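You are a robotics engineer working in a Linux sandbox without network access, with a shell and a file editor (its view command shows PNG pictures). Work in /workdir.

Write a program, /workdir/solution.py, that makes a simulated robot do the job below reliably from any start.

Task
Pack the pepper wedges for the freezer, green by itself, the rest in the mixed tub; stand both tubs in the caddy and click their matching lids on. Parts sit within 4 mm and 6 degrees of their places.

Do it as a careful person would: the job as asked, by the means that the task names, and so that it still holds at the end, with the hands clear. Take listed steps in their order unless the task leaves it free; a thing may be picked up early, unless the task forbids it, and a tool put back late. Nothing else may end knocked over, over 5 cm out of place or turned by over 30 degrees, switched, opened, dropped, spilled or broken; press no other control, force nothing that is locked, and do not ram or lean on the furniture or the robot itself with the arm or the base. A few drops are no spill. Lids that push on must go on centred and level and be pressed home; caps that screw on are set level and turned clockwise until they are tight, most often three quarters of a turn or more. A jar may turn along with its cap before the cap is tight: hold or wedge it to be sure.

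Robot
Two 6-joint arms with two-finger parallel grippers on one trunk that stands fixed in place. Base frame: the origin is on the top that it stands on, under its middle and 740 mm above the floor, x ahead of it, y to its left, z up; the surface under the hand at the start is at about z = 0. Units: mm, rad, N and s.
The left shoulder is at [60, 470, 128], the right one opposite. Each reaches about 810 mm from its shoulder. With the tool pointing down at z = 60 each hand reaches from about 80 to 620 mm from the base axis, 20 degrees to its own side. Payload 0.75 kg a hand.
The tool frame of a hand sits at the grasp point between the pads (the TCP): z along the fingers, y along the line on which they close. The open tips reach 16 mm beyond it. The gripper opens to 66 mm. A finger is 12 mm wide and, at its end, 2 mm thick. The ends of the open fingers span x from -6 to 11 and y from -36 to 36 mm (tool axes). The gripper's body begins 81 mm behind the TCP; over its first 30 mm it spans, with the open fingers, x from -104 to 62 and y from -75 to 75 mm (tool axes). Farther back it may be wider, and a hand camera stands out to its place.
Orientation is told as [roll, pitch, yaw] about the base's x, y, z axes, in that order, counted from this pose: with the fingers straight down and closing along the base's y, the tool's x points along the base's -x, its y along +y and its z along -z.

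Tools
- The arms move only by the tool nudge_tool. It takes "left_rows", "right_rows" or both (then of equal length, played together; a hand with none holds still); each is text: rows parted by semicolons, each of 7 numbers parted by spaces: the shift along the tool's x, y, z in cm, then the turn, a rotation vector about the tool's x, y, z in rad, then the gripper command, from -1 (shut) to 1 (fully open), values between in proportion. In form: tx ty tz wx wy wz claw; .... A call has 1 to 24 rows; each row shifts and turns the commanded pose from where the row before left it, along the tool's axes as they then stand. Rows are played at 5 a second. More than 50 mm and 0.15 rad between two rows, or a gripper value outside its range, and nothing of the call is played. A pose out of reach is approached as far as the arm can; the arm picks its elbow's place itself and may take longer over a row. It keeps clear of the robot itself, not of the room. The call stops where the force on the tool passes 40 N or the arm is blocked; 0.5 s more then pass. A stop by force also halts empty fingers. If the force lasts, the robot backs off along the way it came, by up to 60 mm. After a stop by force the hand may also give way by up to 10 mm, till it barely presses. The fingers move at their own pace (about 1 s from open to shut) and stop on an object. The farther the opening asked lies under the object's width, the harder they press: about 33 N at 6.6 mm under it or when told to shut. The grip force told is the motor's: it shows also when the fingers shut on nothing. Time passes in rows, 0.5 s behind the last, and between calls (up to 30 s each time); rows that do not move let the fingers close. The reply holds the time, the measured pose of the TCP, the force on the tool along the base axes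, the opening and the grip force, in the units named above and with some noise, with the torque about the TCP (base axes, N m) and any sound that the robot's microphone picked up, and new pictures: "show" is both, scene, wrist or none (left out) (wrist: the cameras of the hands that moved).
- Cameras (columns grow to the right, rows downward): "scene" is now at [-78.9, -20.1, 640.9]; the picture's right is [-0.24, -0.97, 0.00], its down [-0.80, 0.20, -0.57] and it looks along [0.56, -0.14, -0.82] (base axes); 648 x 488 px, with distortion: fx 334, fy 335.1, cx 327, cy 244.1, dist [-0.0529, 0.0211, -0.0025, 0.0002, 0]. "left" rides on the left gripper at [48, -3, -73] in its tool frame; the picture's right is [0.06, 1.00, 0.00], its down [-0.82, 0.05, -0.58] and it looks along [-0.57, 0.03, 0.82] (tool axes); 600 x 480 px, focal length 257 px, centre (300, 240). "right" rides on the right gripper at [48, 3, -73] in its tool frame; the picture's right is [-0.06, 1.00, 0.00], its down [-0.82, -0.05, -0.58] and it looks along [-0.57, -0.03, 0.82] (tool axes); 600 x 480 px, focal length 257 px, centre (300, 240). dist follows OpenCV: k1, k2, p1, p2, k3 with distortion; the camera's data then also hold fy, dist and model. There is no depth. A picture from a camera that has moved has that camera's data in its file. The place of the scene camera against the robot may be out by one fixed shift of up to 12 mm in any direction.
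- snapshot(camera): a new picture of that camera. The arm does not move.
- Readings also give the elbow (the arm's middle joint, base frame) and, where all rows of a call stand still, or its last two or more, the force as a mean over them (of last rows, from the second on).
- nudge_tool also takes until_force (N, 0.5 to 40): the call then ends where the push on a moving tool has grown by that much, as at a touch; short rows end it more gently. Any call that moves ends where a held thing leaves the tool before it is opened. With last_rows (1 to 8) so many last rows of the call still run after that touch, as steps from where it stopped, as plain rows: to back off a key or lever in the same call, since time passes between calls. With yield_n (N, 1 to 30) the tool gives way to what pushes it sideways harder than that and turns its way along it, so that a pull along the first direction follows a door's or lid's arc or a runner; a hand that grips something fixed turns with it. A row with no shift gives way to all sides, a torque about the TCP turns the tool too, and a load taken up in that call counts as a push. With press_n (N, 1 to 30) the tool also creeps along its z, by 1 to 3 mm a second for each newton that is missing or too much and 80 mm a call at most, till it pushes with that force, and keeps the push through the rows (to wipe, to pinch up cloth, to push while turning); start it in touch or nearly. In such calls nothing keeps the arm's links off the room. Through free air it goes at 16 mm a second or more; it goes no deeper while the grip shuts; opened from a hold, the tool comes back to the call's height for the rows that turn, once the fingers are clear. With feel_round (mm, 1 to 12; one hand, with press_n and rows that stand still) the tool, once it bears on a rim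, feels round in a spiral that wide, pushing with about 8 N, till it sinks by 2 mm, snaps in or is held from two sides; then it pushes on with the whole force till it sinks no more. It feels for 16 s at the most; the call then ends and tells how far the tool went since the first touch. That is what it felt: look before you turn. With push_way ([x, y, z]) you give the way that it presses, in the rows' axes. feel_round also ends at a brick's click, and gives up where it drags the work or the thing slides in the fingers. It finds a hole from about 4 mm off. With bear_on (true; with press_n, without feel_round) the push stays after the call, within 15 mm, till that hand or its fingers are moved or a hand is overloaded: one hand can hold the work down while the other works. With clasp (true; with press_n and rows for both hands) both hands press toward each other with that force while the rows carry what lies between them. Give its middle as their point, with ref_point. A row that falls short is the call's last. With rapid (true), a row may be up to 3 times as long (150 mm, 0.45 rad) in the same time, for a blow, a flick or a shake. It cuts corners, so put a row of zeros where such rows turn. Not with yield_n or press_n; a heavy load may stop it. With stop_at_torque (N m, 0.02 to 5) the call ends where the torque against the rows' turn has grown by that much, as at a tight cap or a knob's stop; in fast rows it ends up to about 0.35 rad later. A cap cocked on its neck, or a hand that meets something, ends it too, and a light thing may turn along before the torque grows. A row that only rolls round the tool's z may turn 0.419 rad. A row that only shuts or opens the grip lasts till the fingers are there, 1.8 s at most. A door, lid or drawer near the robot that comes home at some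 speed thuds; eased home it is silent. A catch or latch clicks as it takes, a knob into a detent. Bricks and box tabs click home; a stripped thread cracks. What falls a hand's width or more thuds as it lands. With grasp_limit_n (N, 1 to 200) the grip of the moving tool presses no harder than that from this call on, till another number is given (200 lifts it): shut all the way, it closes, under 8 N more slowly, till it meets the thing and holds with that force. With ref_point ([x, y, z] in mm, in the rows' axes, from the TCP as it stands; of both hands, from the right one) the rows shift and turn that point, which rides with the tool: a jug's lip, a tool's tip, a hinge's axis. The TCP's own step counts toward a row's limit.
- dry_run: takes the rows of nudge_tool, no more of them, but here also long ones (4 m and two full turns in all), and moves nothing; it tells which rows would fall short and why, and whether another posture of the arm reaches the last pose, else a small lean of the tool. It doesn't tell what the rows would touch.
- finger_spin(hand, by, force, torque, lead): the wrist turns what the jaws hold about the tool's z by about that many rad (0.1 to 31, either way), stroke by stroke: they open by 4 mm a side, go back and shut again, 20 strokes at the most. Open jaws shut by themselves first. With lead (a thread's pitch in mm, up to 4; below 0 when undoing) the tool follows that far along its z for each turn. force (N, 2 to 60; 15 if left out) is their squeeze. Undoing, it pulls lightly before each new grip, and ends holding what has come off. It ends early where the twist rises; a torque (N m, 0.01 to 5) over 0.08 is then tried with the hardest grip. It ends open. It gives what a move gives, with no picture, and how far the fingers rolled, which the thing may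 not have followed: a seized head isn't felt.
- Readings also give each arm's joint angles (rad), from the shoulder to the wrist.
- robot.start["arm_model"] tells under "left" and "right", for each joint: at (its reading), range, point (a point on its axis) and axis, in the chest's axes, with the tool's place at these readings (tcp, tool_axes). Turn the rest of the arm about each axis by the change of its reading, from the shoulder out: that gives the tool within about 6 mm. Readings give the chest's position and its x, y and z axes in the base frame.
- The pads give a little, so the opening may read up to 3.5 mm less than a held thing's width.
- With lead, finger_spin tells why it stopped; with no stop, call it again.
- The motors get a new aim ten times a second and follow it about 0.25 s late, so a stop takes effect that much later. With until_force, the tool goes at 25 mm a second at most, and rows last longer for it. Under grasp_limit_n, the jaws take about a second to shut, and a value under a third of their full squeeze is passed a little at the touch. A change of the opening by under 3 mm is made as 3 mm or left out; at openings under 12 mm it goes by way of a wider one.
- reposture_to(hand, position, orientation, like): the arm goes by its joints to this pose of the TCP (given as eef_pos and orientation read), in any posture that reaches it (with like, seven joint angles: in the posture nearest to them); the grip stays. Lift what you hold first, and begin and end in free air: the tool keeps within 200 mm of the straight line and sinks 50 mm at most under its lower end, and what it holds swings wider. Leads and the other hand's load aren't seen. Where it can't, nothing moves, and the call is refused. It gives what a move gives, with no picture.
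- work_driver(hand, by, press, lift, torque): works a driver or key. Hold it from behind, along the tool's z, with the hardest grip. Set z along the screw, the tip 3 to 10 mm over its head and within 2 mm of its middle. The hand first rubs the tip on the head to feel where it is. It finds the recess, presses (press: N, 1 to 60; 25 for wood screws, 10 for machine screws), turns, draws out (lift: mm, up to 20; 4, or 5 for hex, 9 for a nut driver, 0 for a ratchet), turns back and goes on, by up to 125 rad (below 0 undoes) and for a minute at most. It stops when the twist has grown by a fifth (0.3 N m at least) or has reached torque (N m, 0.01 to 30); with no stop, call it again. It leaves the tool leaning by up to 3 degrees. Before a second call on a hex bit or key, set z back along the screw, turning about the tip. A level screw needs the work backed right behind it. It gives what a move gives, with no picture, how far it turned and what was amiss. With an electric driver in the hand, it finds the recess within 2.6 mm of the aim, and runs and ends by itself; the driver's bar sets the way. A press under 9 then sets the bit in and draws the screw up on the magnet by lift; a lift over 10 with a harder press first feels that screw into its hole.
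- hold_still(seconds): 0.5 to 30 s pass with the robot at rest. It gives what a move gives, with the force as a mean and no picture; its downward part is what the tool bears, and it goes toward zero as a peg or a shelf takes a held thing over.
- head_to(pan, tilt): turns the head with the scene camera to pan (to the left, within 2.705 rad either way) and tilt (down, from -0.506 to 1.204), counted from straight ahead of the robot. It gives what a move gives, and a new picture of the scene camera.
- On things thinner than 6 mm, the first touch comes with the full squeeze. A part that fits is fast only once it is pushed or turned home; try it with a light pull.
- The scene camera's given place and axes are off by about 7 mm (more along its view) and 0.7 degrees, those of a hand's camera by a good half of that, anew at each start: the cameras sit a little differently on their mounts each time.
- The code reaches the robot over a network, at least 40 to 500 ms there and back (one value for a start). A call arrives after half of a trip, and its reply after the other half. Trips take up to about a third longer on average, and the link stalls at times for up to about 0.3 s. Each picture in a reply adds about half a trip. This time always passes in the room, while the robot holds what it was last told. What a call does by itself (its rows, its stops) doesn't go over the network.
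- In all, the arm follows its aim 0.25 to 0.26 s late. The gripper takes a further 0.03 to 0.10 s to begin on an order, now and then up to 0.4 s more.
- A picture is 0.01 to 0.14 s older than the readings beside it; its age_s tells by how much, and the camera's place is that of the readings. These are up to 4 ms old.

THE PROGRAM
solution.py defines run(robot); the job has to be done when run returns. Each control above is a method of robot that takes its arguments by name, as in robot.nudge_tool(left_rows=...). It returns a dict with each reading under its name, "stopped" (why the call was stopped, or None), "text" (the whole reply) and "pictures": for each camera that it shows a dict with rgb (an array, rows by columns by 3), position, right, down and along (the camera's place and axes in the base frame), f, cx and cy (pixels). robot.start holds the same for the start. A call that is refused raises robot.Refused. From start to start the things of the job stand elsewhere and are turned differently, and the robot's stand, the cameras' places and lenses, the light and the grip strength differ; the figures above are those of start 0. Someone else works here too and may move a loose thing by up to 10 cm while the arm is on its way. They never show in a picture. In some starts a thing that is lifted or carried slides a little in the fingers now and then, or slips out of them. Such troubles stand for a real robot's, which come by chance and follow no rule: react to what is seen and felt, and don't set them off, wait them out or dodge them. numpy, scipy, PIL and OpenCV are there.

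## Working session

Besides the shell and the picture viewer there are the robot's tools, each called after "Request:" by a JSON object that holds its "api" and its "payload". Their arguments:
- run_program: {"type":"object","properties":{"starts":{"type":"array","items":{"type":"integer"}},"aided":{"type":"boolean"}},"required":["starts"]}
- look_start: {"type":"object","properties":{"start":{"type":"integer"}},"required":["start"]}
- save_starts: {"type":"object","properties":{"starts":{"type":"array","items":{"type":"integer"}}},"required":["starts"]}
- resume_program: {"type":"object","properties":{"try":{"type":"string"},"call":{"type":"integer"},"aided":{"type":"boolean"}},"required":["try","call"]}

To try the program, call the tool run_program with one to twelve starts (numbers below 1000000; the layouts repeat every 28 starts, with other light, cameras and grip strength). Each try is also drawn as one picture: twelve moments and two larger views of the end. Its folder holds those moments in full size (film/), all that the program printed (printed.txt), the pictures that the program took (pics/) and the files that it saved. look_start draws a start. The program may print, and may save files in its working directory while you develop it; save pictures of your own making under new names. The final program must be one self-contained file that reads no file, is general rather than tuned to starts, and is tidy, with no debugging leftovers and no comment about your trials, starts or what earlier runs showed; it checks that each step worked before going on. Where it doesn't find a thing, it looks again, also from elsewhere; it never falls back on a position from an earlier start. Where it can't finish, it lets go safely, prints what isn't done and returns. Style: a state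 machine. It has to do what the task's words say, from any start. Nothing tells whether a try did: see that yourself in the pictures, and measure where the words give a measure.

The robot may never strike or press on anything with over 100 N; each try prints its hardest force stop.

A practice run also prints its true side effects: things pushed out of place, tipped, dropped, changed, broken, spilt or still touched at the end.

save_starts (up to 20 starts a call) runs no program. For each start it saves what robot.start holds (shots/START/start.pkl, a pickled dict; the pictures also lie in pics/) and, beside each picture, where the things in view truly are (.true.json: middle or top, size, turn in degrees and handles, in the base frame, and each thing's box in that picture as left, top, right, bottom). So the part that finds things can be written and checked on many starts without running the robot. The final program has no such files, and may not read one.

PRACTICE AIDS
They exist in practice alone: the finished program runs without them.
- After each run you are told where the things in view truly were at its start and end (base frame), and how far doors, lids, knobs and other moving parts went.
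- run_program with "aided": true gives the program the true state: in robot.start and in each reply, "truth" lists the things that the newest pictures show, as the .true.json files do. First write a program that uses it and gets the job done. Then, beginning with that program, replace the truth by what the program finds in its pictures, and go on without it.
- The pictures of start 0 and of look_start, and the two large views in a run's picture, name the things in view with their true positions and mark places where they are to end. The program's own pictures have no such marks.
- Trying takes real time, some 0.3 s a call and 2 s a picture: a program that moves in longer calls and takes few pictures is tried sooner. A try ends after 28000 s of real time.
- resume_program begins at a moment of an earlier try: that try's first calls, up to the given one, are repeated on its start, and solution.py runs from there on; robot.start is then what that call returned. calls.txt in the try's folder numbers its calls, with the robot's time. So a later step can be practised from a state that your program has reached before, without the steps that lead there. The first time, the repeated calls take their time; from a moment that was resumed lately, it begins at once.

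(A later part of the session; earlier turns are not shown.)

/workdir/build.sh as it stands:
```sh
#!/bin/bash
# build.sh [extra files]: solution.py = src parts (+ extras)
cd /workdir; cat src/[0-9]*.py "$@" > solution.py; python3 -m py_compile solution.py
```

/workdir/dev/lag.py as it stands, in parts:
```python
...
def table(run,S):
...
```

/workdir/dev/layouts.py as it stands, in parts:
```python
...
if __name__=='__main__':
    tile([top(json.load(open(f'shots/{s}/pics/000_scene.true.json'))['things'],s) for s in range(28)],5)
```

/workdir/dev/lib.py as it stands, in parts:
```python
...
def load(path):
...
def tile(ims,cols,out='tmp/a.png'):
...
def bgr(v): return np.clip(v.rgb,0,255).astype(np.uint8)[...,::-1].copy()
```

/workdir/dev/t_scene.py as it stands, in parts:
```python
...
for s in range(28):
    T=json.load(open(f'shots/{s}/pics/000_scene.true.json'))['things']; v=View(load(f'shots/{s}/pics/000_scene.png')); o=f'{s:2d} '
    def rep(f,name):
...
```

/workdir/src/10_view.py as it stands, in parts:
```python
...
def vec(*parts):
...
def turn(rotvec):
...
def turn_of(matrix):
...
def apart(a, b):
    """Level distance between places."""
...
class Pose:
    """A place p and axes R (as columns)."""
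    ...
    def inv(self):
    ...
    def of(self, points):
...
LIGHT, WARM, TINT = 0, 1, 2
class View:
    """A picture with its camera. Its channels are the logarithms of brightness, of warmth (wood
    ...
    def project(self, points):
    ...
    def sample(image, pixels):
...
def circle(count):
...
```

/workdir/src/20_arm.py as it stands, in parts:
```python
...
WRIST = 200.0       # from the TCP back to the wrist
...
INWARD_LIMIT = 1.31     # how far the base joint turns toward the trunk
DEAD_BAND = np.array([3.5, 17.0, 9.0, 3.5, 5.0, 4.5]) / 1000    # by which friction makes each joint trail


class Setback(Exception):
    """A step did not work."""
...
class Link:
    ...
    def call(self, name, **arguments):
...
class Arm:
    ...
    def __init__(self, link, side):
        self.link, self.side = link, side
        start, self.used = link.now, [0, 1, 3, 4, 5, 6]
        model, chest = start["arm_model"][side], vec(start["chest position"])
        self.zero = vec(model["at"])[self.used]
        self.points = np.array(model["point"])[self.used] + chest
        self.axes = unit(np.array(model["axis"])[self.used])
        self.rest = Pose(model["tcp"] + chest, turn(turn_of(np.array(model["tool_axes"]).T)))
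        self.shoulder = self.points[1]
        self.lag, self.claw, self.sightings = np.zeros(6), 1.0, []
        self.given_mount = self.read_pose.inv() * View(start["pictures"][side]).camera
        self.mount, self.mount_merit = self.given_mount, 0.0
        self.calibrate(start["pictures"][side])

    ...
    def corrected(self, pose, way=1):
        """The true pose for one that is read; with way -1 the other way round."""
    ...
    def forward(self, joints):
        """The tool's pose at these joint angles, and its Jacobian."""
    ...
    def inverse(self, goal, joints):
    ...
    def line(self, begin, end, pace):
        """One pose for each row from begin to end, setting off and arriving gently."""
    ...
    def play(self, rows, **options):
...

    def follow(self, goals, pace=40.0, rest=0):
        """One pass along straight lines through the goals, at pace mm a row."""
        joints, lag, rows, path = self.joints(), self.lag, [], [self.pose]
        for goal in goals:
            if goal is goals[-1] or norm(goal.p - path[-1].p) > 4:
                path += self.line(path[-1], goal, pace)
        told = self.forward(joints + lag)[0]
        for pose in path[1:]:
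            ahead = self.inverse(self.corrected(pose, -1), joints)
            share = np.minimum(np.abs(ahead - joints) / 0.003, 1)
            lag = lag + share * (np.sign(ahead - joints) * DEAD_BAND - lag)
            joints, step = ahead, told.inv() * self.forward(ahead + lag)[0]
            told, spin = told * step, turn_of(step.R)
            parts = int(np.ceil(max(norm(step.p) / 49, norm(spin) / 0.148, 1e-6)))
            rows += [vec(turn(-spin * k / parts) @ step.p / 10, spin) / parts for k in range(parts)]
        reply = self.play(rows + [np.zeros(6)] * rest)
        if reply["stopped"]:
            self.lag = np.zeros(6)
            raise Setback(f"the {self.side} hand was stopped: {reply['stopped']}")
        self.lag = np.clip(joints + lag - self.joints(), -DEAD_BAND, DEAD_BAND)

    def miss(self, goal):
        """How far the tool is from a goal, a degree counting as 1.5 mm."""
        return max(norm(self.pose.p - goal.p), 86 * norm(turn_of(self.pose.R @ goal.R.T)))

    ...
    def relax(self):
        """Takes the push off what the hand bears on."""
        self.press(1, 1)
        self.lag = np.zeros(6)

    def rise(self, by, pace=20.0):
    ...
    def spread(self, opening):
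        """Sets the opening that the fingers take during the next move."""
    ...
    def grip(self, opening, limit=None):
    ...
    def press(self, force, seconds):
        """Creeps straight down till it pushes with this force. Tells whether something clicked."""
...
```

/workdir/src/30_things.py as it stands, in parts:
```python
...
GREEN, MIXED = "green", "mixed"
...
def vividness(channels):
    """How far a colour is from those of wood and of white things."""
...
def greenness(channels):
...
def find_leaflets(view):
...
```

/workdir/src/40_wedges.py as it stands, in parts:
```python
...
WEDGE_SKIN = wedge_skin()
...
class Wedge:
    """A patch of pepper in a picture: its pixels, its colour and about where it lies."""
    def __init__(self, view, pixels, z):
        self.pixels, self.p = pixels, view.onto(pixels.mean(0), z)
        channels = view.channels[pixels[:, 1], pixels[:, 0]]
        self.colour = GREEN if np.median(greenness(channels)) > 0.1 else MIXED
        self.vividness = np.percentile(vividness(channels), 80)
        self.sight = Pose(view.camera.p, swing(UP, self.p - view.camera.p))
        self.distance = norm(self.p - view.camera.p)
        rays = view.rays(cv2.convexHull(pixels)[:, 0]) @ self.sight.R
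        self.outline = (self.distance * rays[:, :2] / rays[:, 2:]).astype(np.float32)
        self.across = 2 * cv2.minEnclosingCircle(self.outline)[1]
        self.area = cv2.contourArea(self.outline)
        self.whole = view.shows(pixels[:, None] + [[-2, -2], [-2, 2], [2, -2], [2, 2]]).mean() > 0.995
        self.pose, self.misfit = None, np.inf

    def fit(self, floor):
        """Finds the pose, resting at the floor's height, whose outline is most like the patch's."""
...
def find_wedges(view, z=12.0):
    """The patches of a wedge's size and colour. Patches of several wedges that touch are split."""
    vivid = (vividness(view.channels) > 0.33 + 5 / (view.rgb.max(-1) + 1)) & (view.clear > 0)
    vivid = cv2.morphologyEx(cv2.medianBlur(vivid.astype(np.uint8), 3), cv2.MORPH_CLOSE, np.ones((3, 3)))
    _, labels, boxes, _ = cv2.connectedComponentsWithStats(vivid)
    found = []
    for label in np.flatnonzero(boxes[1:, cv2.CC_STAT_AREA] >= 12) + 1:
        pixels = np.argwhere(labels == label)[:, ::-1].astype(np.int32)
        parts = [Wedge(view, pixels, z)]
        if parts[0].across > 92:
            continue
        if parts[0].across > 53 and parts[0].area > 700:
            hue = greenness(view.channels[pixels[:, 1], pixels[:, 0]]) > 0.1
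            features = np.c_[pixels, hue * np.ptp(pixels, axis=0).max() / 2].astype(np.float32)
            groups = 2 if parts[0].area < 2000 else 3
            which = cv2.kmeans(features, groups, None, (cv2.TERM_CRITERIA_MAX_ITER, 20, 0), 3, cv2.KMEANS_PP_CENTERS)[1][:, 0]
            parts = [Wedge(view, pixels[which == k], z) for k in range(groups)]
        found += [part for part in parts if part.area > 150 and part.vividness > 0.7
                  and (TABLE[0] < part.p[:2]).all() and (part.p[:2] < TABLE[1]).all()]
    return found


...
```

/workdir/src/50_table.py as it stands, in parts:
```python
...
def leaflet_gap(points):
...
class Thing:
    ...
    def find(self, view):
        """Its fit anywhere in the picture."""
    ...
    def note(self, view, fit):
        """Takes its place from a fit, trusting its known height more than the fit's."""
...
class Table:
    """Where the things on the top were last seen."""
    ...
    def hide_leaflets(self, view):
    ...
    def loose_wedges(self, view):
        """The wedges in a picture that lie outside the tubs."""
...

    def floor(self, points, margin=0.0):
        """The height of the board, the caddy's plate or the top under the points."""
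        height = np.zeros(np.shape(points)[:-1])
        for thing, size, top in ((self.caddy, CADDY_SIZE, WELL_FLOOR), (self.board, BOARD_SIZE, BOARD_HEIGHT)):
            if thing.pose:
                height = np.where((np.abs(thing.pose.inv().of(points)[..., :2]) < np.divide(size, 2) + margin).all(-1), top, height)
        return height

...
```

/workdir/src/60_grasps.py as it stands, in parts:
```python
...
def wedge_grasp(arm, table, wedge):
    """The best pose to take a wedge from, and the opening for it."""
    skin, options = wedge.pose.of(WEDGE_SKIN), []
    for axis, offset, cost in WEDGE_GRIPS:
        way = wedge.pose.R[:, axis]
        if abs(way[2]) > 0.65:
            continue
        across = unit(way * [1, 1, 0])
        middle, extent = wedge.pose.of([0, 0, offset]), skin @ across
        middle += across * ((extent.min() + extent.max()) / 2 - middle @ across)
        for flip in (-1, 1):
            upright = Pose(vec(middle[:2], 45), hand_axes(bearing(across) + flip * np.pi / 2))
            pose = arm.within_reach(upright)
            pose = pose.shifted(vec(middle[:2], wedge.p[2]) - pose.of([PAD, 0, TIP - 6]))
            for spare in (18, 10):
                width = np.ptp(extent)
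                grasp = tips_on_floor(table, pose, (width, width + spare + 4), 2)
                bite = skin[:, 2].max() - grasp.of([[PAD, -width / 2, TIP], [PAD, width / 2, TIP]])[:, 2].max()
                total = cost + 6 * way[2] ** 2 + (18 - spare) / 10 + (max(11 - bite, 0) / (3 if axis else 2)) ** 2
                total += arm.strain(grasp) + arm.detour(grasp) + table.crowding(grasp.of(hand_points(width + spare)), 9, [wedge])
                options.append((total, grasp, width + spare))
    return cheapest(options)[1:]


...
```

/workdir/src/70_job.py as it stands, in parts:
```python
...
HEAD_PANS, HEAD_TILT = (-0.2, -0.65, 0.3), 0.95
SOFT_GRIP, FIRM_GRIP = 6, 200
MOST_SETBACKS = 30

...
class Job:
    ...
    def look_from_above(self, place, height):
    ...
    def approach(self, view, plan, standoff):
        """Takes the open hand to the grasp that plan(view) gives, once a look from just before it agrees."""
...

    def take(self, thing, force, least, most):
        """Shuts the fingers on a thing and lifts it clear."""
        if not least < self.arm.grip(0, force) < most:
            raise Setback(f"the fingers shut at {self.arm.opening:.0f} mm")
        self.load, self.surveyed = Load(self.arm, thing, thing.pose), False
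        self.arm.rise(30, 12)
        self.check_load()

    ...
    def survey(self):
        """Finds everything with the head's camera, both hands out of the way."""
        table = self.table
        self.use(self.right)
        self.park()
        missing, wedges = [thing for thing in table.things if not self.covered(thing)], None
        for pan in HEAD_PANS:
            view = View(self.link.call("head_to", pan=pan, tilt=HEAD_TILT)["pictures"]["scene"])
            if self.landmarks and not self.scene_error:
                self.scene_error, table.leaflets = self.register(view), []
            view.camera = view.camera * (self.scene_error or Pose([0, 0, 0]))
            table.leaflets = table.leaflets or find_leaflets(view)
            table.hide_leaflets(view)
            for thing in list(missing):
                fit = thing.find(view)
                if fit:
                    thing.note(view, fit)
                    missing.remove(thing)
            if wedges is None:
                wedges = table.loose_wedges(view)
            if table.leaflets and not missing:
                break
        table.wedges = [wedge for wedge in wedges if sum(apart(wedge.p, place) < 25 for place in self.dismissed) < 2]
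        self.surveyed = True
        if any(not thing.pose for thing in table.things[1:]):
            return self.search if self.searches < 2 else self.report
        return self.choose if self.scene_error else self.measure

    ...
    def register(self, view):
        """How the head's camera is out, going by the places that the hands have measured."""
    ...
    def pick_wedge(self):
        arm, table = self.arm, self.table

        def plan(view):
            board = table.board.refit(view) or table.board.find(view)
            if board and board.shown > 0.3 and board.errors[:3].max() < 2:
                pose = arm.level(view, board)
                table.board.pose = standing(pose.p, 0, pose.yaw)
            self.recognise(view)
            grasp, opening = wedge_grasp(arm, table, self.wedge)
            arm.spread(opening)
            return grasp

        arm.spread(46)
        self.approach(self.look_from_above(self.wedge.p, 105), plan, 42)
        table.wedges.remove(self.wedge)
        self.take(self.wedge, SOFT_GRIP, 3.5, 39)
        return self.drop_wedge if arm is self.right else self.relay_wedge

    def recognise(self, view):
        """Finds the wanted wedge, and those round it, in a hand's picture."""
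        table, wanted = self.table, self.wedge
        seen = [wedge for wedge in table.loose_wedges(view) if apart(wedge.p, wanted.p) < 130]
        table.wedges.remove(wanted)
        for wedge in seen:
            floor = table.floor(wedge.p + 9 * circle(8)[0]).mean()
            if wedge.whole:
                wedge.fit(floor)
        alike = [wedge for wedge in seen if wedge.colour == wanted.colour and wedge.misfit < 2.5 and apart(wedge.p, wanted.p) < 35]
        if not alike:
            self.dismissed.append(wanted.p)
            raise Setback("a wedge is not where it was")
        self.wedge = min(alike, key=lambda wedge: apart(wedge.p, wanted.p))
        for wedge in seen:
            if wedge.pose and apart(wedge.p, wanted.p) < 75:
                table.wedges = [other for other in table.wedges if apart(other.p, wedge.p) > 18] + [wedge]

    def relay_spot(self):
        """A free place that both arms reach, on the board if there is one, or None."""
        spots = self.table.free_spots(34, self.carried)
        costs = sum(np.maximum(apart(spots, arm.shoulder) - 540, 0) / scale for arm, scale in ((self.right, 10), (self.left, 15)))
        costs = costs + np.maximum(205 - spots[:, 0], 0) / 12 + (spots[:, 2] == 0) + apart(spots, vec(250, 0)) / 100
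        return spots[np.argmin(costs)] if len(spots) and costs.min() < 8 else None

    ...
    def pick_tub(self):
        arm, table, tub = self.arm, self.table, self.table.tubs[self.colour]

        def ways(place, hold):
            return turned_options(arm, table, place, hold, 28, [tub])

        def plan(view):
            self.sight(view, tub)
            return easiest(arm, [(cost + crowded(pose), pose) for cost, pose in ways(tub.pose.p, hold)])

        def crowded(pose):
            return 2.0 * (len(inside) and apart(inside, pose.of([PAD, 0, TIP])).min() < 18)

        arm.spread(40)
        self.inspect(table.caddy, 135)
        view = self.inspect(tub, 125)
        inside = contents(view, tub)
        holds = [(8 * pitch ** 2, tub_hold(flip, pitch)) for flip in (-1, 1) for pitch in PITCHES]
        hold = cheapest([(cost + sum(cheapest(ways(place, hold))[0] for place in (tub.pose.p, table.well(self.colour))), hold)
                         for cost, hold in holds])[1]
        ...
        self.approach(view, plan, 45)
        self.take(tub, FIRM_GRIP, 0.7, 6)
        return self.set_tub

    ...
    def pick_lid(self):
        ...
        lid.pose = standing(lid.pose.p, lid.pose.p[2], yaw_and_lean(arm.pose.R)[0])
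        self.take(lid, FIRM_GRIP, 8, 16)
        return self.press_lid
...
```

```bash
cd /workdir && python3 - <<'EOF'
p='src/20_arm.py'; s=open(p).read()
s=s.replace('''DEAD_BAND = np.array([3.5, 17.0, 9.0, 3.5, 5.0, 4.5]) / 1000    # by which friction makes each joint trail
''','''# By how much friction makes each joint trail and its load makes it sag: rad, and rad for each mm of reach.
DEAD_BAND, DEAD_BAND_RISE = vec(3.5, 8.0, 8.5, 3.5, 5.0, 4.5) / 1e3, vec(0, 28, 0, 0, 0, 0) / 1e6
SAG_RISE = vec(0, -45, 0, 0, 0, 0) / 1e6
''')
s=s.replace("self.lag, self.claw, self.sightings = np.zeros(6), 1.0, []","self.slack, self.claw, self.sightings = np.zeros(6), 1.0, []")
a=s.index('    def follow(self'); b=s.index('    def miss(')
s=s[:a]+'''    def lag(self, pose, slack):
        """By how much the joints trail their command at a pose. slack, from -1 to 1, is each one's place in its dead band."""
        reach = apart(pose.of([0, 0, -WRIST / 2]), self.shoulder)
        return slack * (DEAD_BAND + DEAD_BAND_RISE * reach) + SAG_RISE * reach

    def follow(self, goals, pace=40.0):
        """One pass along straight lines through the goals, at pace mm a row."""
        joints, slack, rows, path = self.joints(), self.slack, [], [self.pose]
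        for goal in goals:
            if goal is goals[-1] or norm(goal.p - path[-1].p) > 4 or norm(goal.R - path[-1].R) > 0.1:
                path += self.line(path[-1], goal, pace)
        told = self.forward(joints + self.lag(path[0], slack))[0]
        for pose in path[1:]:
            ahead = self.inverse(self.corrected(pose, -1), joints)
            slack = slack + np.minimum(np.abs(ahead - joints) / 0.003, 1) * (np.sign(ahead - joints) - slack)
            joints, step = ahead, told.inv() * self.forward(ahead + self.lag(pose, slack))[0]
            told, spin = told * step, turn_of(step.R)
            parts = int(np.ceil(max(norm(step.p) / 49, norm(spin) / 0.148, 1e-6)))
            rows += [vec(turn(-spin * k / parts) @ step.p / 10, spin) / parts for k in range(parts)]
        reply = self.play(rows + [np.zeros(6)] * (2 if len(rows) < 3 else 1))
        if reply["stopped"]:
            self.slack = np.zeros(6)
            raise Setback(f"the {self.side} hand {reply['stopped']}")
        self.slack = np.clip(slack + (joints - self.joints()) / (self.lag(path[-1], 1) - self.lag(path[-1], 0)), -1, 1)

'''+s[b:]
s=s.replace('''        self.press(1, 1)
        self.lag = np.zeros(6)''','''        self.press(1, 1)
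        self.slack = np.zeros(6)''')
open(p,'w').write(s)

p='src/70_job.py'; s=open(p).read()
s=s.replace('''            view = View(self.link.call("head_to", pan=pan, tilt=HEAD_TILT)["pictures"]["scene"])
            if self.landmarks and not self.scene_error:
                self.scene_error, table.leaflets = self.register(view), []
            view.camera = view.camera * (self.scene_error or Pose([0, 0, 0]))
            table.leaflets = table.leaflets or find_leaflets(view)
            table.hide_leaflets(view)
''','''            picture = self.link.call("head_to", pan=pan, tilt=HEAD_TILT)["pictures"]["scene"]
            if self.landmarks and not self.scene_error:
                self.scene_error = self.register(View(picture))
            view = View(picture)
            view.camera = view.camera * (self.scene_error or Pose([0, 0, 0]))
            found = find_leaflets(view)
            table.leaflets = found + [old for old in table.leaflets if all(apart(old.p, new.p) > 300 for new in found)]
            table.hide_leaflets(view)
''')
s=s.replace('''            if wedges is None:
                wedges = table.loose_wedges(view)
''','''            if wedges is None:
                wedges = [wedge for wedge in table.loose_wedges(view) if table.lies_on_top(view, wedge)]
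''')
s=s.replace('''        table.wedges.remove(self.wedge)
        self.take(self.wedge, SOFT_GRIP, 3.5, 39)
''','''        table.wedges.remove(self.wedge)
        width = np.ptp(self.wedge.pose.of(WEDGE_SKIN) @ arm.pose.R[:, 1])
        for _ in range(2):
            if arm.grip(0, SOFT_GRIP) < width + 4:
                break
            arm.rise(2)     # the tips may drag on the floor
        self.take(self.wedge, 3.5, 39)
''')
s=s.replace('''    def take(self, thing, force, least, most):
        """Shuts the fingers on a thing and lifts it clear."""
        if not least < self.arm.grip(0, force) < most:
''','''    def take(self, thing, least, most):
        """Lifts a thing clear, if the fingers have shut on it at a likely width."""
        if not least < self.arm.opening < most:
''')
s=s.replace("        self.take(tub, FIRM_GRIP, 0.7, 6)","        arm.grip(0, FIRM_GRIP)\n        self.take(tub, 0.7, 6)")
s=s.replace("        self.take(lid, FIRM_GRIP, 8, 16)","        arm.grip(0, FIRM_GRIP)\n        self.take(lid, 8, 16)")
s=s.replace('''        arm.spread(46)
        self.approach(self.look_from_above(self.wedge.p, 105), plan, 42)
''','''        arm.spread(46)
        self.approach(self.look_from_above(self.wedge.p, 105), plan, 42)
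''')
open(p,'w').write(s)

p='src/50_table.py'; s=open(p).read()
s=s.replace('''    def floor(self, points''','''    def lies_on_top(self, view, wedge):
        """Whether a patch has wood, the board or the caddy round it, as a printed picture has not."""
        ring = wedge.p * [1, 1, 0] + 36 * circle(24)[0]
        channels = view.sample(view.channels, view.project(ring))
        return ((channels[:, WARM] > 0.45) & (vividness(channels) < 0.3) | (self.floor(ring) > 0)).mean() > 0.3

    def floor(self, points''')
open(p,'w').write(s)
p='src/60_grasps.py'; s=open(p).read()
s=s.replace("(width, width + spare + 4), 2)","(width, width + spare + 4), 3)")
open(p,'w').write(s)
EOF
sed -i 's/^MOST_SETBACKS = 30/MOST_SETBACKS = 6/' src/70_job.py
cat > dev/t_survey.py <<'EOF'
# offline: the survey's perception on the 28 start pictures (arms not parked there)
from lib import *
for s in range(28):
    T=json.load(open(f'shots/{s}/pics/000_scene.true.json'))['things']; v=View(load(f'shots/{s}/pics/000_scene.png'))
    tb=Table([vec(60,470,128),vec(60,-470,128)]); raw=find_wedges(v); L=find_leaflets(v); tb.leaflets=L; tb.hide_leaflets(v)
    for th in tb.things:
        f=th.find(v)
        if f: th.note(v,f)
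    W=tb.loose_wedges(v); W2=[w for w in W if tb.lies_on_top(v,w)]; TW=[t for t in T if 'wedge' in t['name']]
    d=[(min(TW,key=lambda t:apart(t['centre'],w.p)),w) for w in W2]
    print(s,len(L),[th.name for th in tb.things if not th.pose],len(TW),len(W),len(W2),['%.0f%s'%(apart(t['centre'],w.p),'' if ('green' in t['name'])==(w.colour==GREEN) else 'X') for t,w in d],'leaflet blobs passing',sum(tb.lies_on_top(v,w) for w in raw if any(leaflet_gap(l.inv().of(w.p))<-10 for l in L)))
EOF
python3 dev/t_survey.py; ./build.sh dev/hook.py
```

```text
0 1 [] 6 9 6 ['13', '10', '4', '9', '6', '3'] leaflet blobs passing 0
1 2 ["green tub's lid"] 6 6 6 ['6', '2', '3', '3', '4', '5'] leaflet blobs passing 0
2 1 [] 6 7 6 ['8', '4', '5', '2', '5', '10'] leaflet blobs passing 0
3 1 [] 6 7 6 ['17', '14', '13', '23', '8', '16'] leaflet blobs passing 0
4 1 [] 6 9 6 ['18', '18', '19', '23', '15', '9'] leaflet blobs passing 1
5 1 [] 6 8 5 ['14', '24', '22', '23', '20'] leaflet blobs passing 0
6 2 [] 6 6 6 ['20', '8', '15', '13', '8', '1'] leaflet blobs passing 1
7 2 [] 6 6 6 ['18', '17', '16', '11', '10', '10'] leaflet blobs passing 0
8 1 [] 6 7 6 ['5', '6', '4', '11', '5', '4'] leaflet blobs passing 0
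9 2 [] 6 6 6 ['12', '7', '1', '9', '4', '3'] leaflet blobs passing 0
10 1 [] 6 6 6 ['10', '10', '11', '9', '6', '6'] leaflet blobs passing 0
11 1 [] 6 9 6 ['6', '3', '6', '1', '3', '5'] leaflet blobs passing 0
12 2 [] 6 6 6 ['10', '4', '10', '5', '8', '3'] leaflet blobs passing 0
13 2 [] 6 7 6 ['8', '11', '9', '6', '9', '7'] leaflet blobs passing 1
14 2 [] 6 6 6 ['13', '11', '9', '8', '8', '7'] leaflet blobs passing 0
15 2 [] 6 6 6 ['28', '21', '25', '23', '21', '18'] leaflet blobs passing 0
16 1 ["green tub's lid"] 6 7 6 ['20', '7', '6', '14', '7X', '6'] leaflet blobs passing 0
17 1 [] 6 8 6 ['16', '13', '11', '12', '9', '11'] leaflet blobs passing 0
18 2 [] 6 6 6 ['15', '15', '10', '6', '7', '7'] leaflet blobs passing 0
19 1 [] 6 12 6 ['7', '7', '8', '4', '7', '10'] leaflet blobs passing 0
20 2 [] 6 6 6 ['18', '16', '13', '3', '9', '3'] leaflet blobs passing 0
21 2 [] 6 5 5 ['31', '14', '15', '11', '12'] leaflet blobs passing 0
22 1 [] 6 6 6 ['2', '11', '10', '8', '8', '6'] leaflet blobs passing 0
23 1 [] 6 10 6 ['9', '7', '10', '7', '9', '6'] leaflet blobs passing 0
24 2 [] 6 6 6 ['11', '8', '7', '15', '14', '11'] leaflet blobs passing 0
25 2 [] 6 6 6 ['4', '8', '6', '3', '3', '7'] leaflet blobs passing 0
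26 1 [] 6 8 5 ['6', '6', '7', '11', '11'] leaflet blobs passing 0
27 1 [] 6 6 6 ['14', '11', '13', '15', '15', '12'] leaflet blobs passing 0
```

```bash
cd /workdir && cat > dev/t.py <<'EOF'
from lib import *
ims=[]
for s in (5,16,21,26):
    T=json.load(open(f'shots/{s}/pics/000_scene.true.json'))['things']; v=View(load(f'shots/{s}/pics/000_scene.png'))
    tb=Table([vec(60,470,128),vec(60,-470,128)]); L=find_leaflets(v); tb.leaflets=L; tb.hide_leaflets(v)
    for th in tb.things:
        f=th.find(v)
        if f: th.note(v,f)
    W=tb.loose_wedges(v); im=bgr(v); im[v.clear==0]//=2; im=cv2.resize(im,None,fx=3,fy=3,interpolation=cv2.INTER_CUBIC)
    for w in W:
        c=tuple((w.pixels.mean(0)*3+1).astype(int)); cv2.circle(im,c,36,(0,255,0) if tb.lies_on_top(v,w) else (0,0,255),1); cv2.putText(im,w.colour[0]+' %.1f'%w.vividness,(c[0]+30,c[1]),0,.5,(255,0,255))
    ims.append(im[170*3:400*3,100*3:380*3])
tile(ims,2)
EOF
python3 dev/t.py
```

```text
(no output)
```

View /workdir/tmp/a.png

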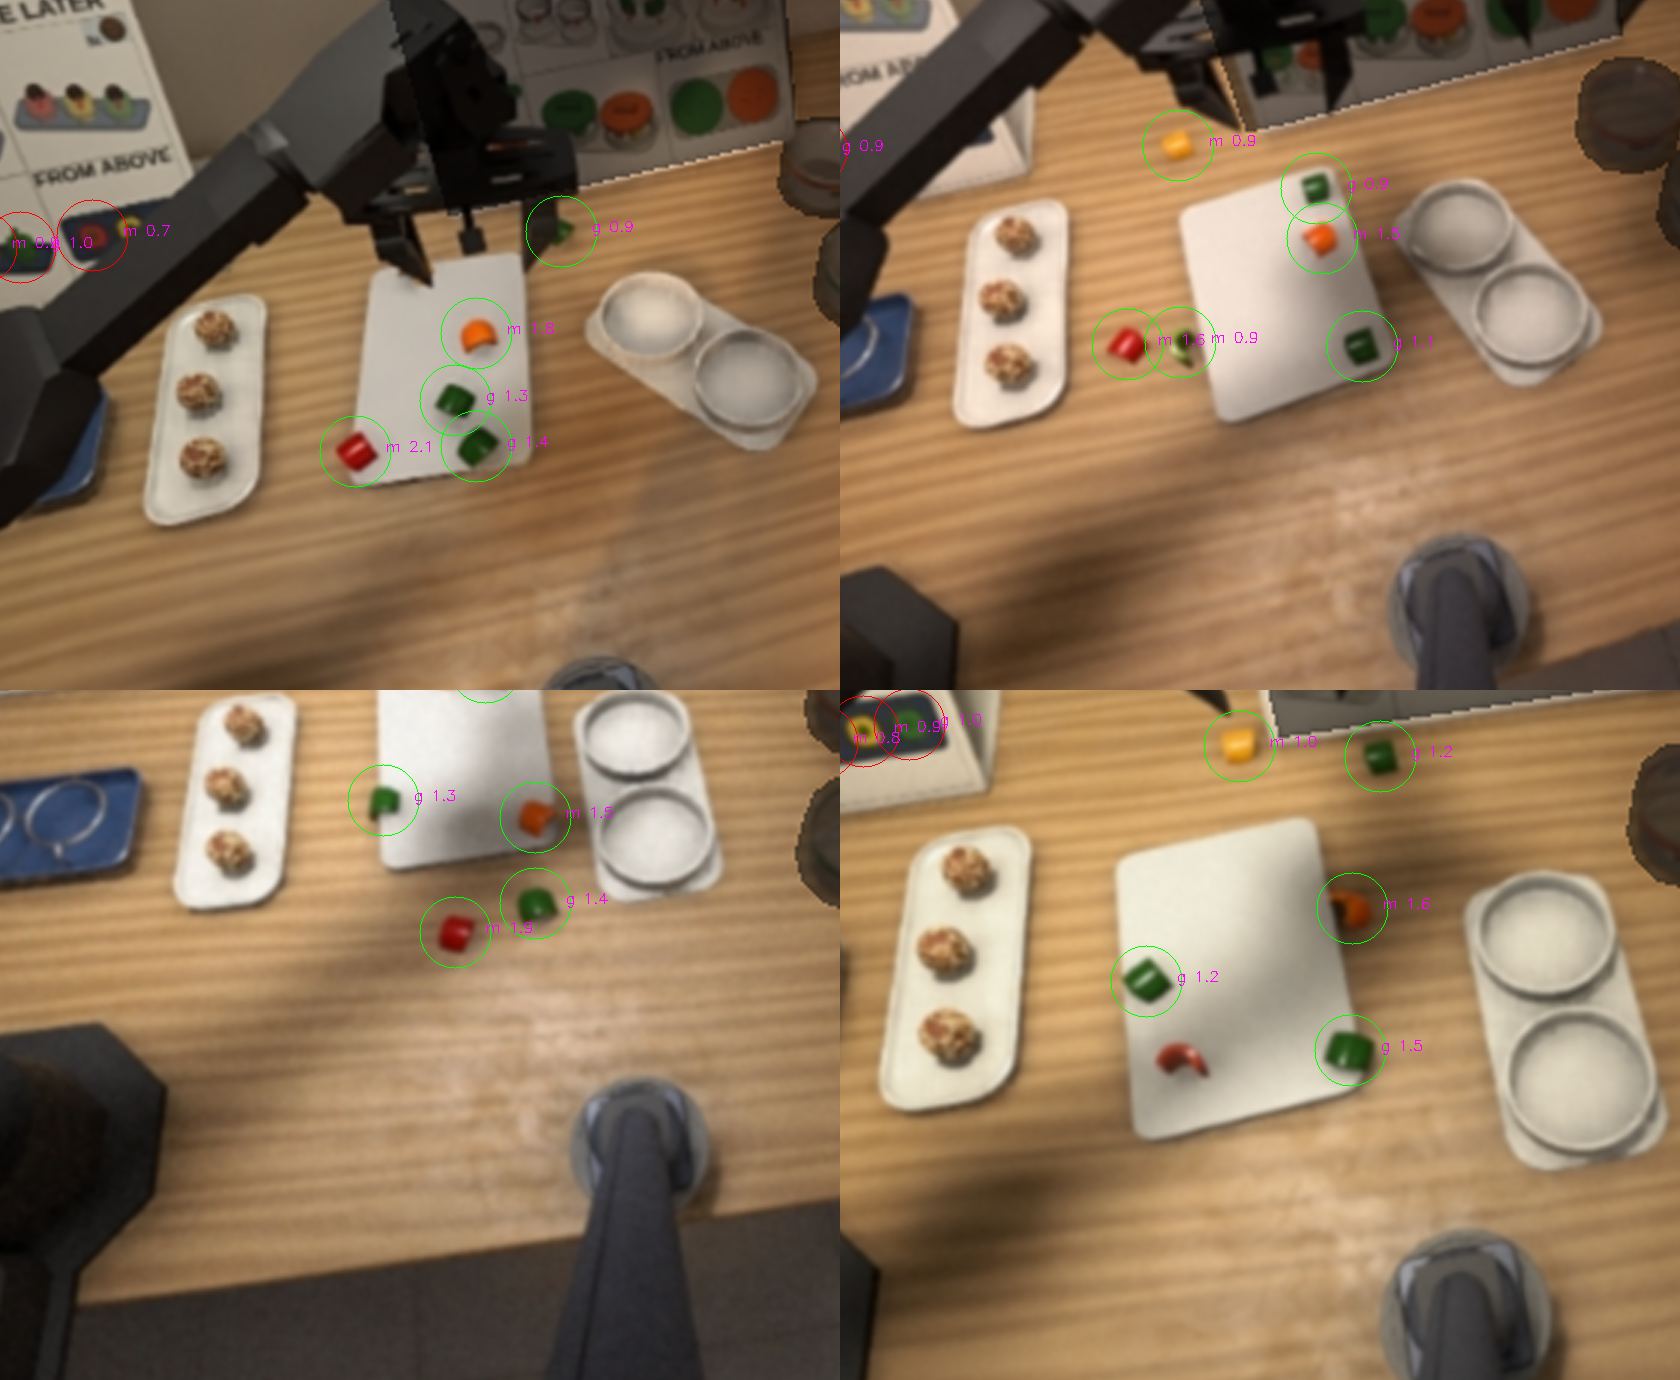

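```bash
cd /workdir && cat > dev/t.py <<'EOF'
from lib import *
import collections
R=collections.defaultdict(list)
def blobs(view):
    vivid = (vividness(view.channels) > 0.33 + 5 / (view.rgb.max(-1) + 1)) & (view.clear > 0)
    vivid = cv2.morphologyEx(cv2.medianBlur(vivid.astype(np.uint8), 3), cv2.MORPH_CLOSE, np.ones((3, 3)))
    _, labels, boxes, _ = cv2.connectedComponentsWithStats(vivid)
    for label in np.flatnonzero(boxes[1:, cv2.CC_STAT_AREA] >= 8) + 1: yield np.argwhere(labels == label)[:, ::-1].astype(np.int32)
for s in range(28):
  for cam in ('scene','left','right'):
    T=json.load(open(f'shots/{s}/pics/000_{cam}.true.json'))['things']; v=View(load(f'shots/{s}/pics/000_{cam}.png'))
    for px in blobs(v):
        c=px.mean(0)
        for t in T:
            b=t['box']
            if ('wedge' in t['name'] or 'rice' in t['name']) and b[0]<c[0]<b[2] and b[1]<c[1]<b[3] and len(px)<1.2*(b[2]-b[0])*(b[3]-b[1]) and len(px)>.15*(b[2]-b[0])*(b[3]-b[1]):
                ch=v.channels[px[:,1],px[:,0]]; w=Wedge(v,px,12)
                R[cam=='scene',t['name']].append([s,np.percentile(vividness(ch),80),np.percentile(vividness(ch),95),np.median(greenness(ch)),np.percentile(greenness(ch),80),w.area])
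for k,r in sorted(R.items()):
    r=np.array(r); print(k,len(r))
    for j,n in enumerate(['v80','v95','g50','g80','area']): o=np.sort(r[:,j+1]); print('   ',n,o[:3],o[-3:])
EOF
python3 dev/t.py
```

```text
Traceback (most recent call last):
  File "/workdir/dev/t.py", line 15, in <module>
    b=t['box']
      ~^^^^^^^
KeyError: 'box'
```

```bash
cd /workdir && sed -i "s/b=t\['box'\]/b=t.get('box',[0,0,0,0])/" dev/t.py && python3 dev/t.py
```

```text
(False, 'green pepper wedge') 95
    v80 [0.73 0.77 0.82] [1.78 1.79 1.86]
    v95 [0.8  0.86 0.89] [1.89 1.94 2.33]
    g50 [-0.37 -0.03  0.09] [1.23 1.24 1.25]
    g80 [0.2  0.23 0.24] [1.37 1.38 1.42]
    area [ 6.38 24.5  30.4 ] [769.3  787.52 862.02]
(False, 'orange pepper wedge') 43
    v80 [1.35 1.87 1.93] [2.9  2.93 2.96]
    v95 [1.59 2.25 2.3 ] [2.99 3.07 3.1 ]
    g50 [-1.66 -1.65 -1.65] [-1.41 -1.37 -1.32]
    g80 [-1.53 -1.49 -1.49] [-1.24 -1.22 -1.22]
    area [ 11.01 124.51 217.66] [771.88 775.76 797.59]
(False, 'red pepper wedge') 15
    v80 [1.41 1.85 2.17] [3.09 3.09 3.21]
    v95 [1.6  2.17 2.42] [3.25 3.27 3.36]
    g50 [-3.74 -3.6  -3.55] [-2.17 -2.03 -1.92]
    g80 [-2.52 -2.48 -2.27] [-1.34 -1.3  -1.27]
    area [ 25.99  86.25 111.5 ] [784.41 787.37 812.21]
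(False, 'yellow pepper wedge') 37
    v80 [0.81 1.02 1.15] [3.16 3.19 3.22]
    v95 [1.12 1.23 1.76] [3.34 3.38 3.4 ]
    g50 [-0.91 -0.83 -0.81] [-0.45 -0.43 -0.37]
    g80 [-0.85 -0.79 -0.77] [-0.33 -0.29  0.37]
    area [107.82 206.97 407.11] [707.13 720.78 862.02]
(True, 'green pepper wedge') 83
    v80 [0.72 0.73 0.74] [1.59 1.6  1.61]
    v95 [0.8  0.85 0.9 ] [1.68 1.73 1.75]
    g50 [0.03 0.11 0.12] [0.93 0.94 0.96]
    g80 [0.1  0.17 0.18] [1.21 1.21 1.22]
    area [154.71 197.54 202.77] [702.03 712.15 729.64]
(True, 'orange pepper wedge') 28
    v80 [0.96 1.27 1.36] [2.29 2.37 2.47]
    v95 [1.15 1.64 1.68] [2.68 2.81 2.92]
    g50 [-1.53 -1.53 -1.52] [-1.29 -1.24 -1.18]
    g80 [-1.34 -1.28 -1.27] [-1.1  -1.06 -1.05]
    area [396.25 442.19 463.06] [622.03 640.66 647.29]
(True, 'red pepper wedge') 28
    v80 [0.67 1.64 1.76] [2.54 2.54 2.63]
    v95 [0.81 1.99 2.03] [2.79 2.81 2.99]
    g50 [-2.99 -2.93 -2.85] [-1.87 -1.86 -1.22]
    g80 [-1.84 -1.77 -1.7 ] [-1.24 -1.2  -1.06]
    area [318.31 554.04 595.3 ] [752.56 792.87 796.48]
(True, 'yellow pepper wedge') 26
    v80 [0.83 0.84 0.89] [2.27 2.29 2.69]
    v95 [1.04 1.09 1.1 ] [2.65 2.7  3.02]
    g50 [-0.84 -0.83 -0.76] [-0.49 -0.49 -0.49]
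    g80 [-0.78 -0.74 -0.68] [-0.4  -0.36 -0.26]
    area [105.45 204.24 210.11] [670.63 686.71 700.17]
```

```bash
cd /workdir && python3 - <<'EOF'
p='src/40_wedges.py'; s=open(p).read()
s=s.replace("GREEN if np.median(greenness(channels)) > 0.1 else MIXED","GREEN if np.percentile(greenness(channels), 80) > -0.08 else MIXED")
a=s.index("        if parts[0].across > 53"); b=s.index("            groups =")
s=s[:a]+'''        channels = view.channels[pixels[:, 1], pixels[:, 0]]
        green, strong = greenness(channels) > -0.08, vividness(channels) > 0.9
        if parts[0].across > 53 and parts[0].area > 700 or min((green & strong).mean(), (~green & strong).mean()) > 0.12:
            features = np.c_[pixels, green * np.ptp(pixels, axis=0).max() / 2].astype(np.float32)
'''+s[b:]
s=s.replace("part.area > 150 and part.vividness > 0.7","part.area > 100 and part.vividness > 0.6")
open(p,'w').write(s)
p='src/70_job.py'; s=open(p).read()
a=s.index("    def recognise"); b=s.index("    def relay_spot")
s=s[:a]+'''    def recognise(self, view):
        """Finds the wanted wedge, and those round it, in a hand's picture."""
        table, wanted = self.table, self.wedge
        seen = [wedge for wedge in table.loose_wedges(view) if wedge.whole and apart(wedge.p, wanted.p) < 130]
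        table.wedges.remove(wanted)
        for wedge in seen:
            wedge.fit(table.floor(wedge.p + 9 * circle(8)[0]).mean())
        seen = [wedge for wedge in seen if wedge.misfit < 2.5]
        table.wedges = [old for old in table.wedges if all(apart(old.p, new.p) > 22 for new in seen)] + seen
        self.wedge = min(seen, key=lambda wedge: apart(wedge.p, wanted.p) + 10 * (wedge.colour != wanted.colour), default=None)
        if not self.wedge or apart(self.wedge.p, wanted.p) > 35:
            self.dismissed.append(wanted.p)
            raise Setback("a wedge is not where it was")

'''+s[b:]
open(p,'w').write(s)
EOF
python3 dev/t_survey.py | cut -c1-90 | awk '$4!=6 || $6!=6 || /X/'; ./build.sh dev/hook.py
```

```text
1 2 ["green tub's lid"] 6 6 6 ['6', '2', '3', '3', '4', '5'] leaflet blobs passing 0
5 1 [] 6 8 5 ['14', '24', '22', '23', '20'] leaflet blobs passing 0
16 1 ["green tub's lid"] 6 7 6 ['20', '7', '6', '14', '7', '6'] leaflet blobs passing 0
```

Request:
{"api": "run_program", "payload": {"starts": [0], "aided": true}}

```text
start 0: the program ran to its end; ended at 511 s after 289 calls; force stops 1, the hardest at 40 N; side effects: none; picture: runs/015_start0/film.png
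truly, at the start (base frame, mm): freezer caddy middle [166.0, -111.0, 11.0], turned 180.0 degrees; green pepper tub middle [156.0, -266.0, 27.0], turned 61.0 degrees; mixed pepper tub middle [327.0, -264.0, 27.0], turned -104.0 degrees; green pepper wedge middle [204.0, 3.0, 12.0], turned -147.0 degrees; green pepper wedge middle [309.0, 240.0, 8.0], turned -129.0 degrees; green pepper wedge middle [392.0, 49.0, 18.0], turned -97.0 degrees; red pepper wedge middle [156.0, 138.0, 8.0], turned 143.0 degrees; orange pepper wedge middle [254.0, 31.0, 18.0], turned -43.0 degrees; yellow pepper wedge middle [401.0, 95.0, 18.0], turned 5.0 degrees; tub lid middle [437.0, -400.0, 13.0], turned -174.0 degrees; tub lid middle [235.0, -458.0, 13.0], turned -26.0 degrees; small white chopping board middle [313.0, 80.0, 5.0], turned -78.0 degrees; leaflet middle [572.0, -102.0, 133.0], turned -92.0 degrees; rice ball middle [393.0, 329.0, 23.0], turned 50.0 degrees; rice ball middle [323.0, 339.0, 23.0], turned -20.0 degrees; rice ball middle [253.0, 329.0, 23.0], turned -90.0 degrees
truly, at the end (base frame, mm): freezer caddy middle [166.0, -118.0, 11.0], turned 178.0 degrees; green pepper tub middle [224.0, -121.0, 31.0], turned 79.0 degrees; mixed pepper tub middle [108.0, -115.0, 31.0], turned -90.0 degrees; green pepper wedge middle [228.0, -153.0, 19.0], turned 98.0 degrees; red pepper wedge middle [105.0, -119.0, 33.0], turned 56.0 degrees; orange pepper wedge middle [104.0, -119.0, 16.0], turned -127.0 degrees; yellow pepper wedge middle [114.0, -107.0, 22.0], turned -127.0 degrees; tub lid middle [224.0, -121.0, 65.0], turned -180.0 degrees; tub lid middle [235.0, -458.0, 13.0], turned -26.0 degrees; rice ball middle [253.0, 329.0, 23.0], turned -90.0 degrees; rice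 ball middle [323.0, 339.0, 23.0], turned -20.0 degrees; oblong plate middle [323.0, 334.0, 6.0], turned -90.0 degrees; small white chopping board middle [313.0, 89.0, 5.0], turned -80.0 degrees; pepper roaster middle [308.0, 559.0, 16.0], turned -90.0 degrees; leaflet middle [582.0, 539.0, 133.0], turned -90.0 degrees; cored yellow pepper middle [240.0, 776.0, 38.0], turned -84.0 degrees
[162.9 670.2]
     261 to [327.  502.3 135. ] 2 miss [ -61.4 -216.6  -40.3] 2.6 lean 67 tw 0.0 F [3.9, 13.0, -0.1]
     sight caddy False [329.8 563.2   0. ] [163.8 681.2]
Setback: the caddy is not in clear view
[262] t=457 recover right 
     grip (49.8,) 49.9
     264 to [263.7 285.3  83.3] 1 miss [ 0.1  0.2 31.2] 2.1 lean 64 tw -0.0 F [6.7, 28.5, -4.0]
[264] t=460 survey right 
     265 to [ 280. -490.  260.] 2 miss [-6.  -5.7 -4.6] 3.0 lean 0 tw 0.1 F [-7.3, 3.5, -8.9]
     wedges [] leaflets [array([ 480. , -102.5]), array([475.6, 527.1])]
[268] t=470 pick_tub right 
     270 to [327.9 513.2 135. ] 2 miss [ -60.2 -229.8  -25. ] 3.6 lean 68 tw 0.0 F [-1.1, -5.2, 3.8]
     sight caddy False [327.5 563.4   0. ] [161.5 681.4]
     272 to [325.8 513.5 135. ] 2 miss [ -61.7 -222.8  -21.7] 0.3 lean 68 tw 0.0 F [-0.8, -0.1, 2.6]
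     sight caddy False [323.4 566.4   0. ] [157.4 684.4]
     274 to [321.9 516.5 135. ] 2 miss [ -58.3 -224.7  -15.1] 1.4 lean 68 tw 0.0 F [-1.6, -13.0, 2.4]
     sight caddy False [322.9 564.4   0. ] [156.9 682.4]
Setback: the caddy is not in clear view
[275] t=483 recover right 
[275] t=483 survey right 
   ! 276 nudge_tool stopped in row 3 (right hand): the force on the tool passed its limit at 40 N (the readings are from after the stop); the commanded pose is now the measured one None
Setback: the right hand stopped in row 3 (right hand): the force on the tool passed its limit at 40 N (the readings are from after the stop); the commanded pose is now the measured one
[276] t=484 recover right 
     grip (49.8,) 49.9
     278 to [257.1 261.3  77.2] 1 miss [ -0.7  -1.  -14.2] 1.1 lean 64 tw -0.0 F [5.3, 32.1, -6.5]
[278] t=487 survey right 
     279 to [ 280. -490.  260.] 2 miss [-1.2  1.3 -2.7] 0.8 lean 0 tw 0.1 F [-7.9, 2.3, -8.5]
     wedges [] leaflets [array([ 480. , -102.4]), array([475.1, 527.8])]
[282] t=498 pick_tub right 
     284 to [321.5 514.5 135. ] 2 miss [ -59.7 -232.   -20.6] 3.0 lean 68 tw 0.0 F [-3.6, -14.3, 2.5]
     sight caddy False [323.6 562.9   0. ] [157.6 680.9]
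     286 to [322.1 512.9 135. ] 2 miss [ -59.7 -223.   -35.9] 0.9 lean 68 tw 0.0 F [3.4, 11.1, 0.3]
     sight caddy False [326. 579.   0.] [160. 697.]
     288 to [324.4 529.  135. ] 2 miss [ -59.6 -237.7   24. ] 4.0 lean 69 tw 0.0 F [-0.4, -6.6, -3.1]
     sight caddy False [325.4 580.3   0. ] [159.4 698.3]
Setback: the caddy is not in clear view
[289] t=511 recover right 
Not done: the mixed tub is not in the caddy; the mixed tub's lid is not on
```

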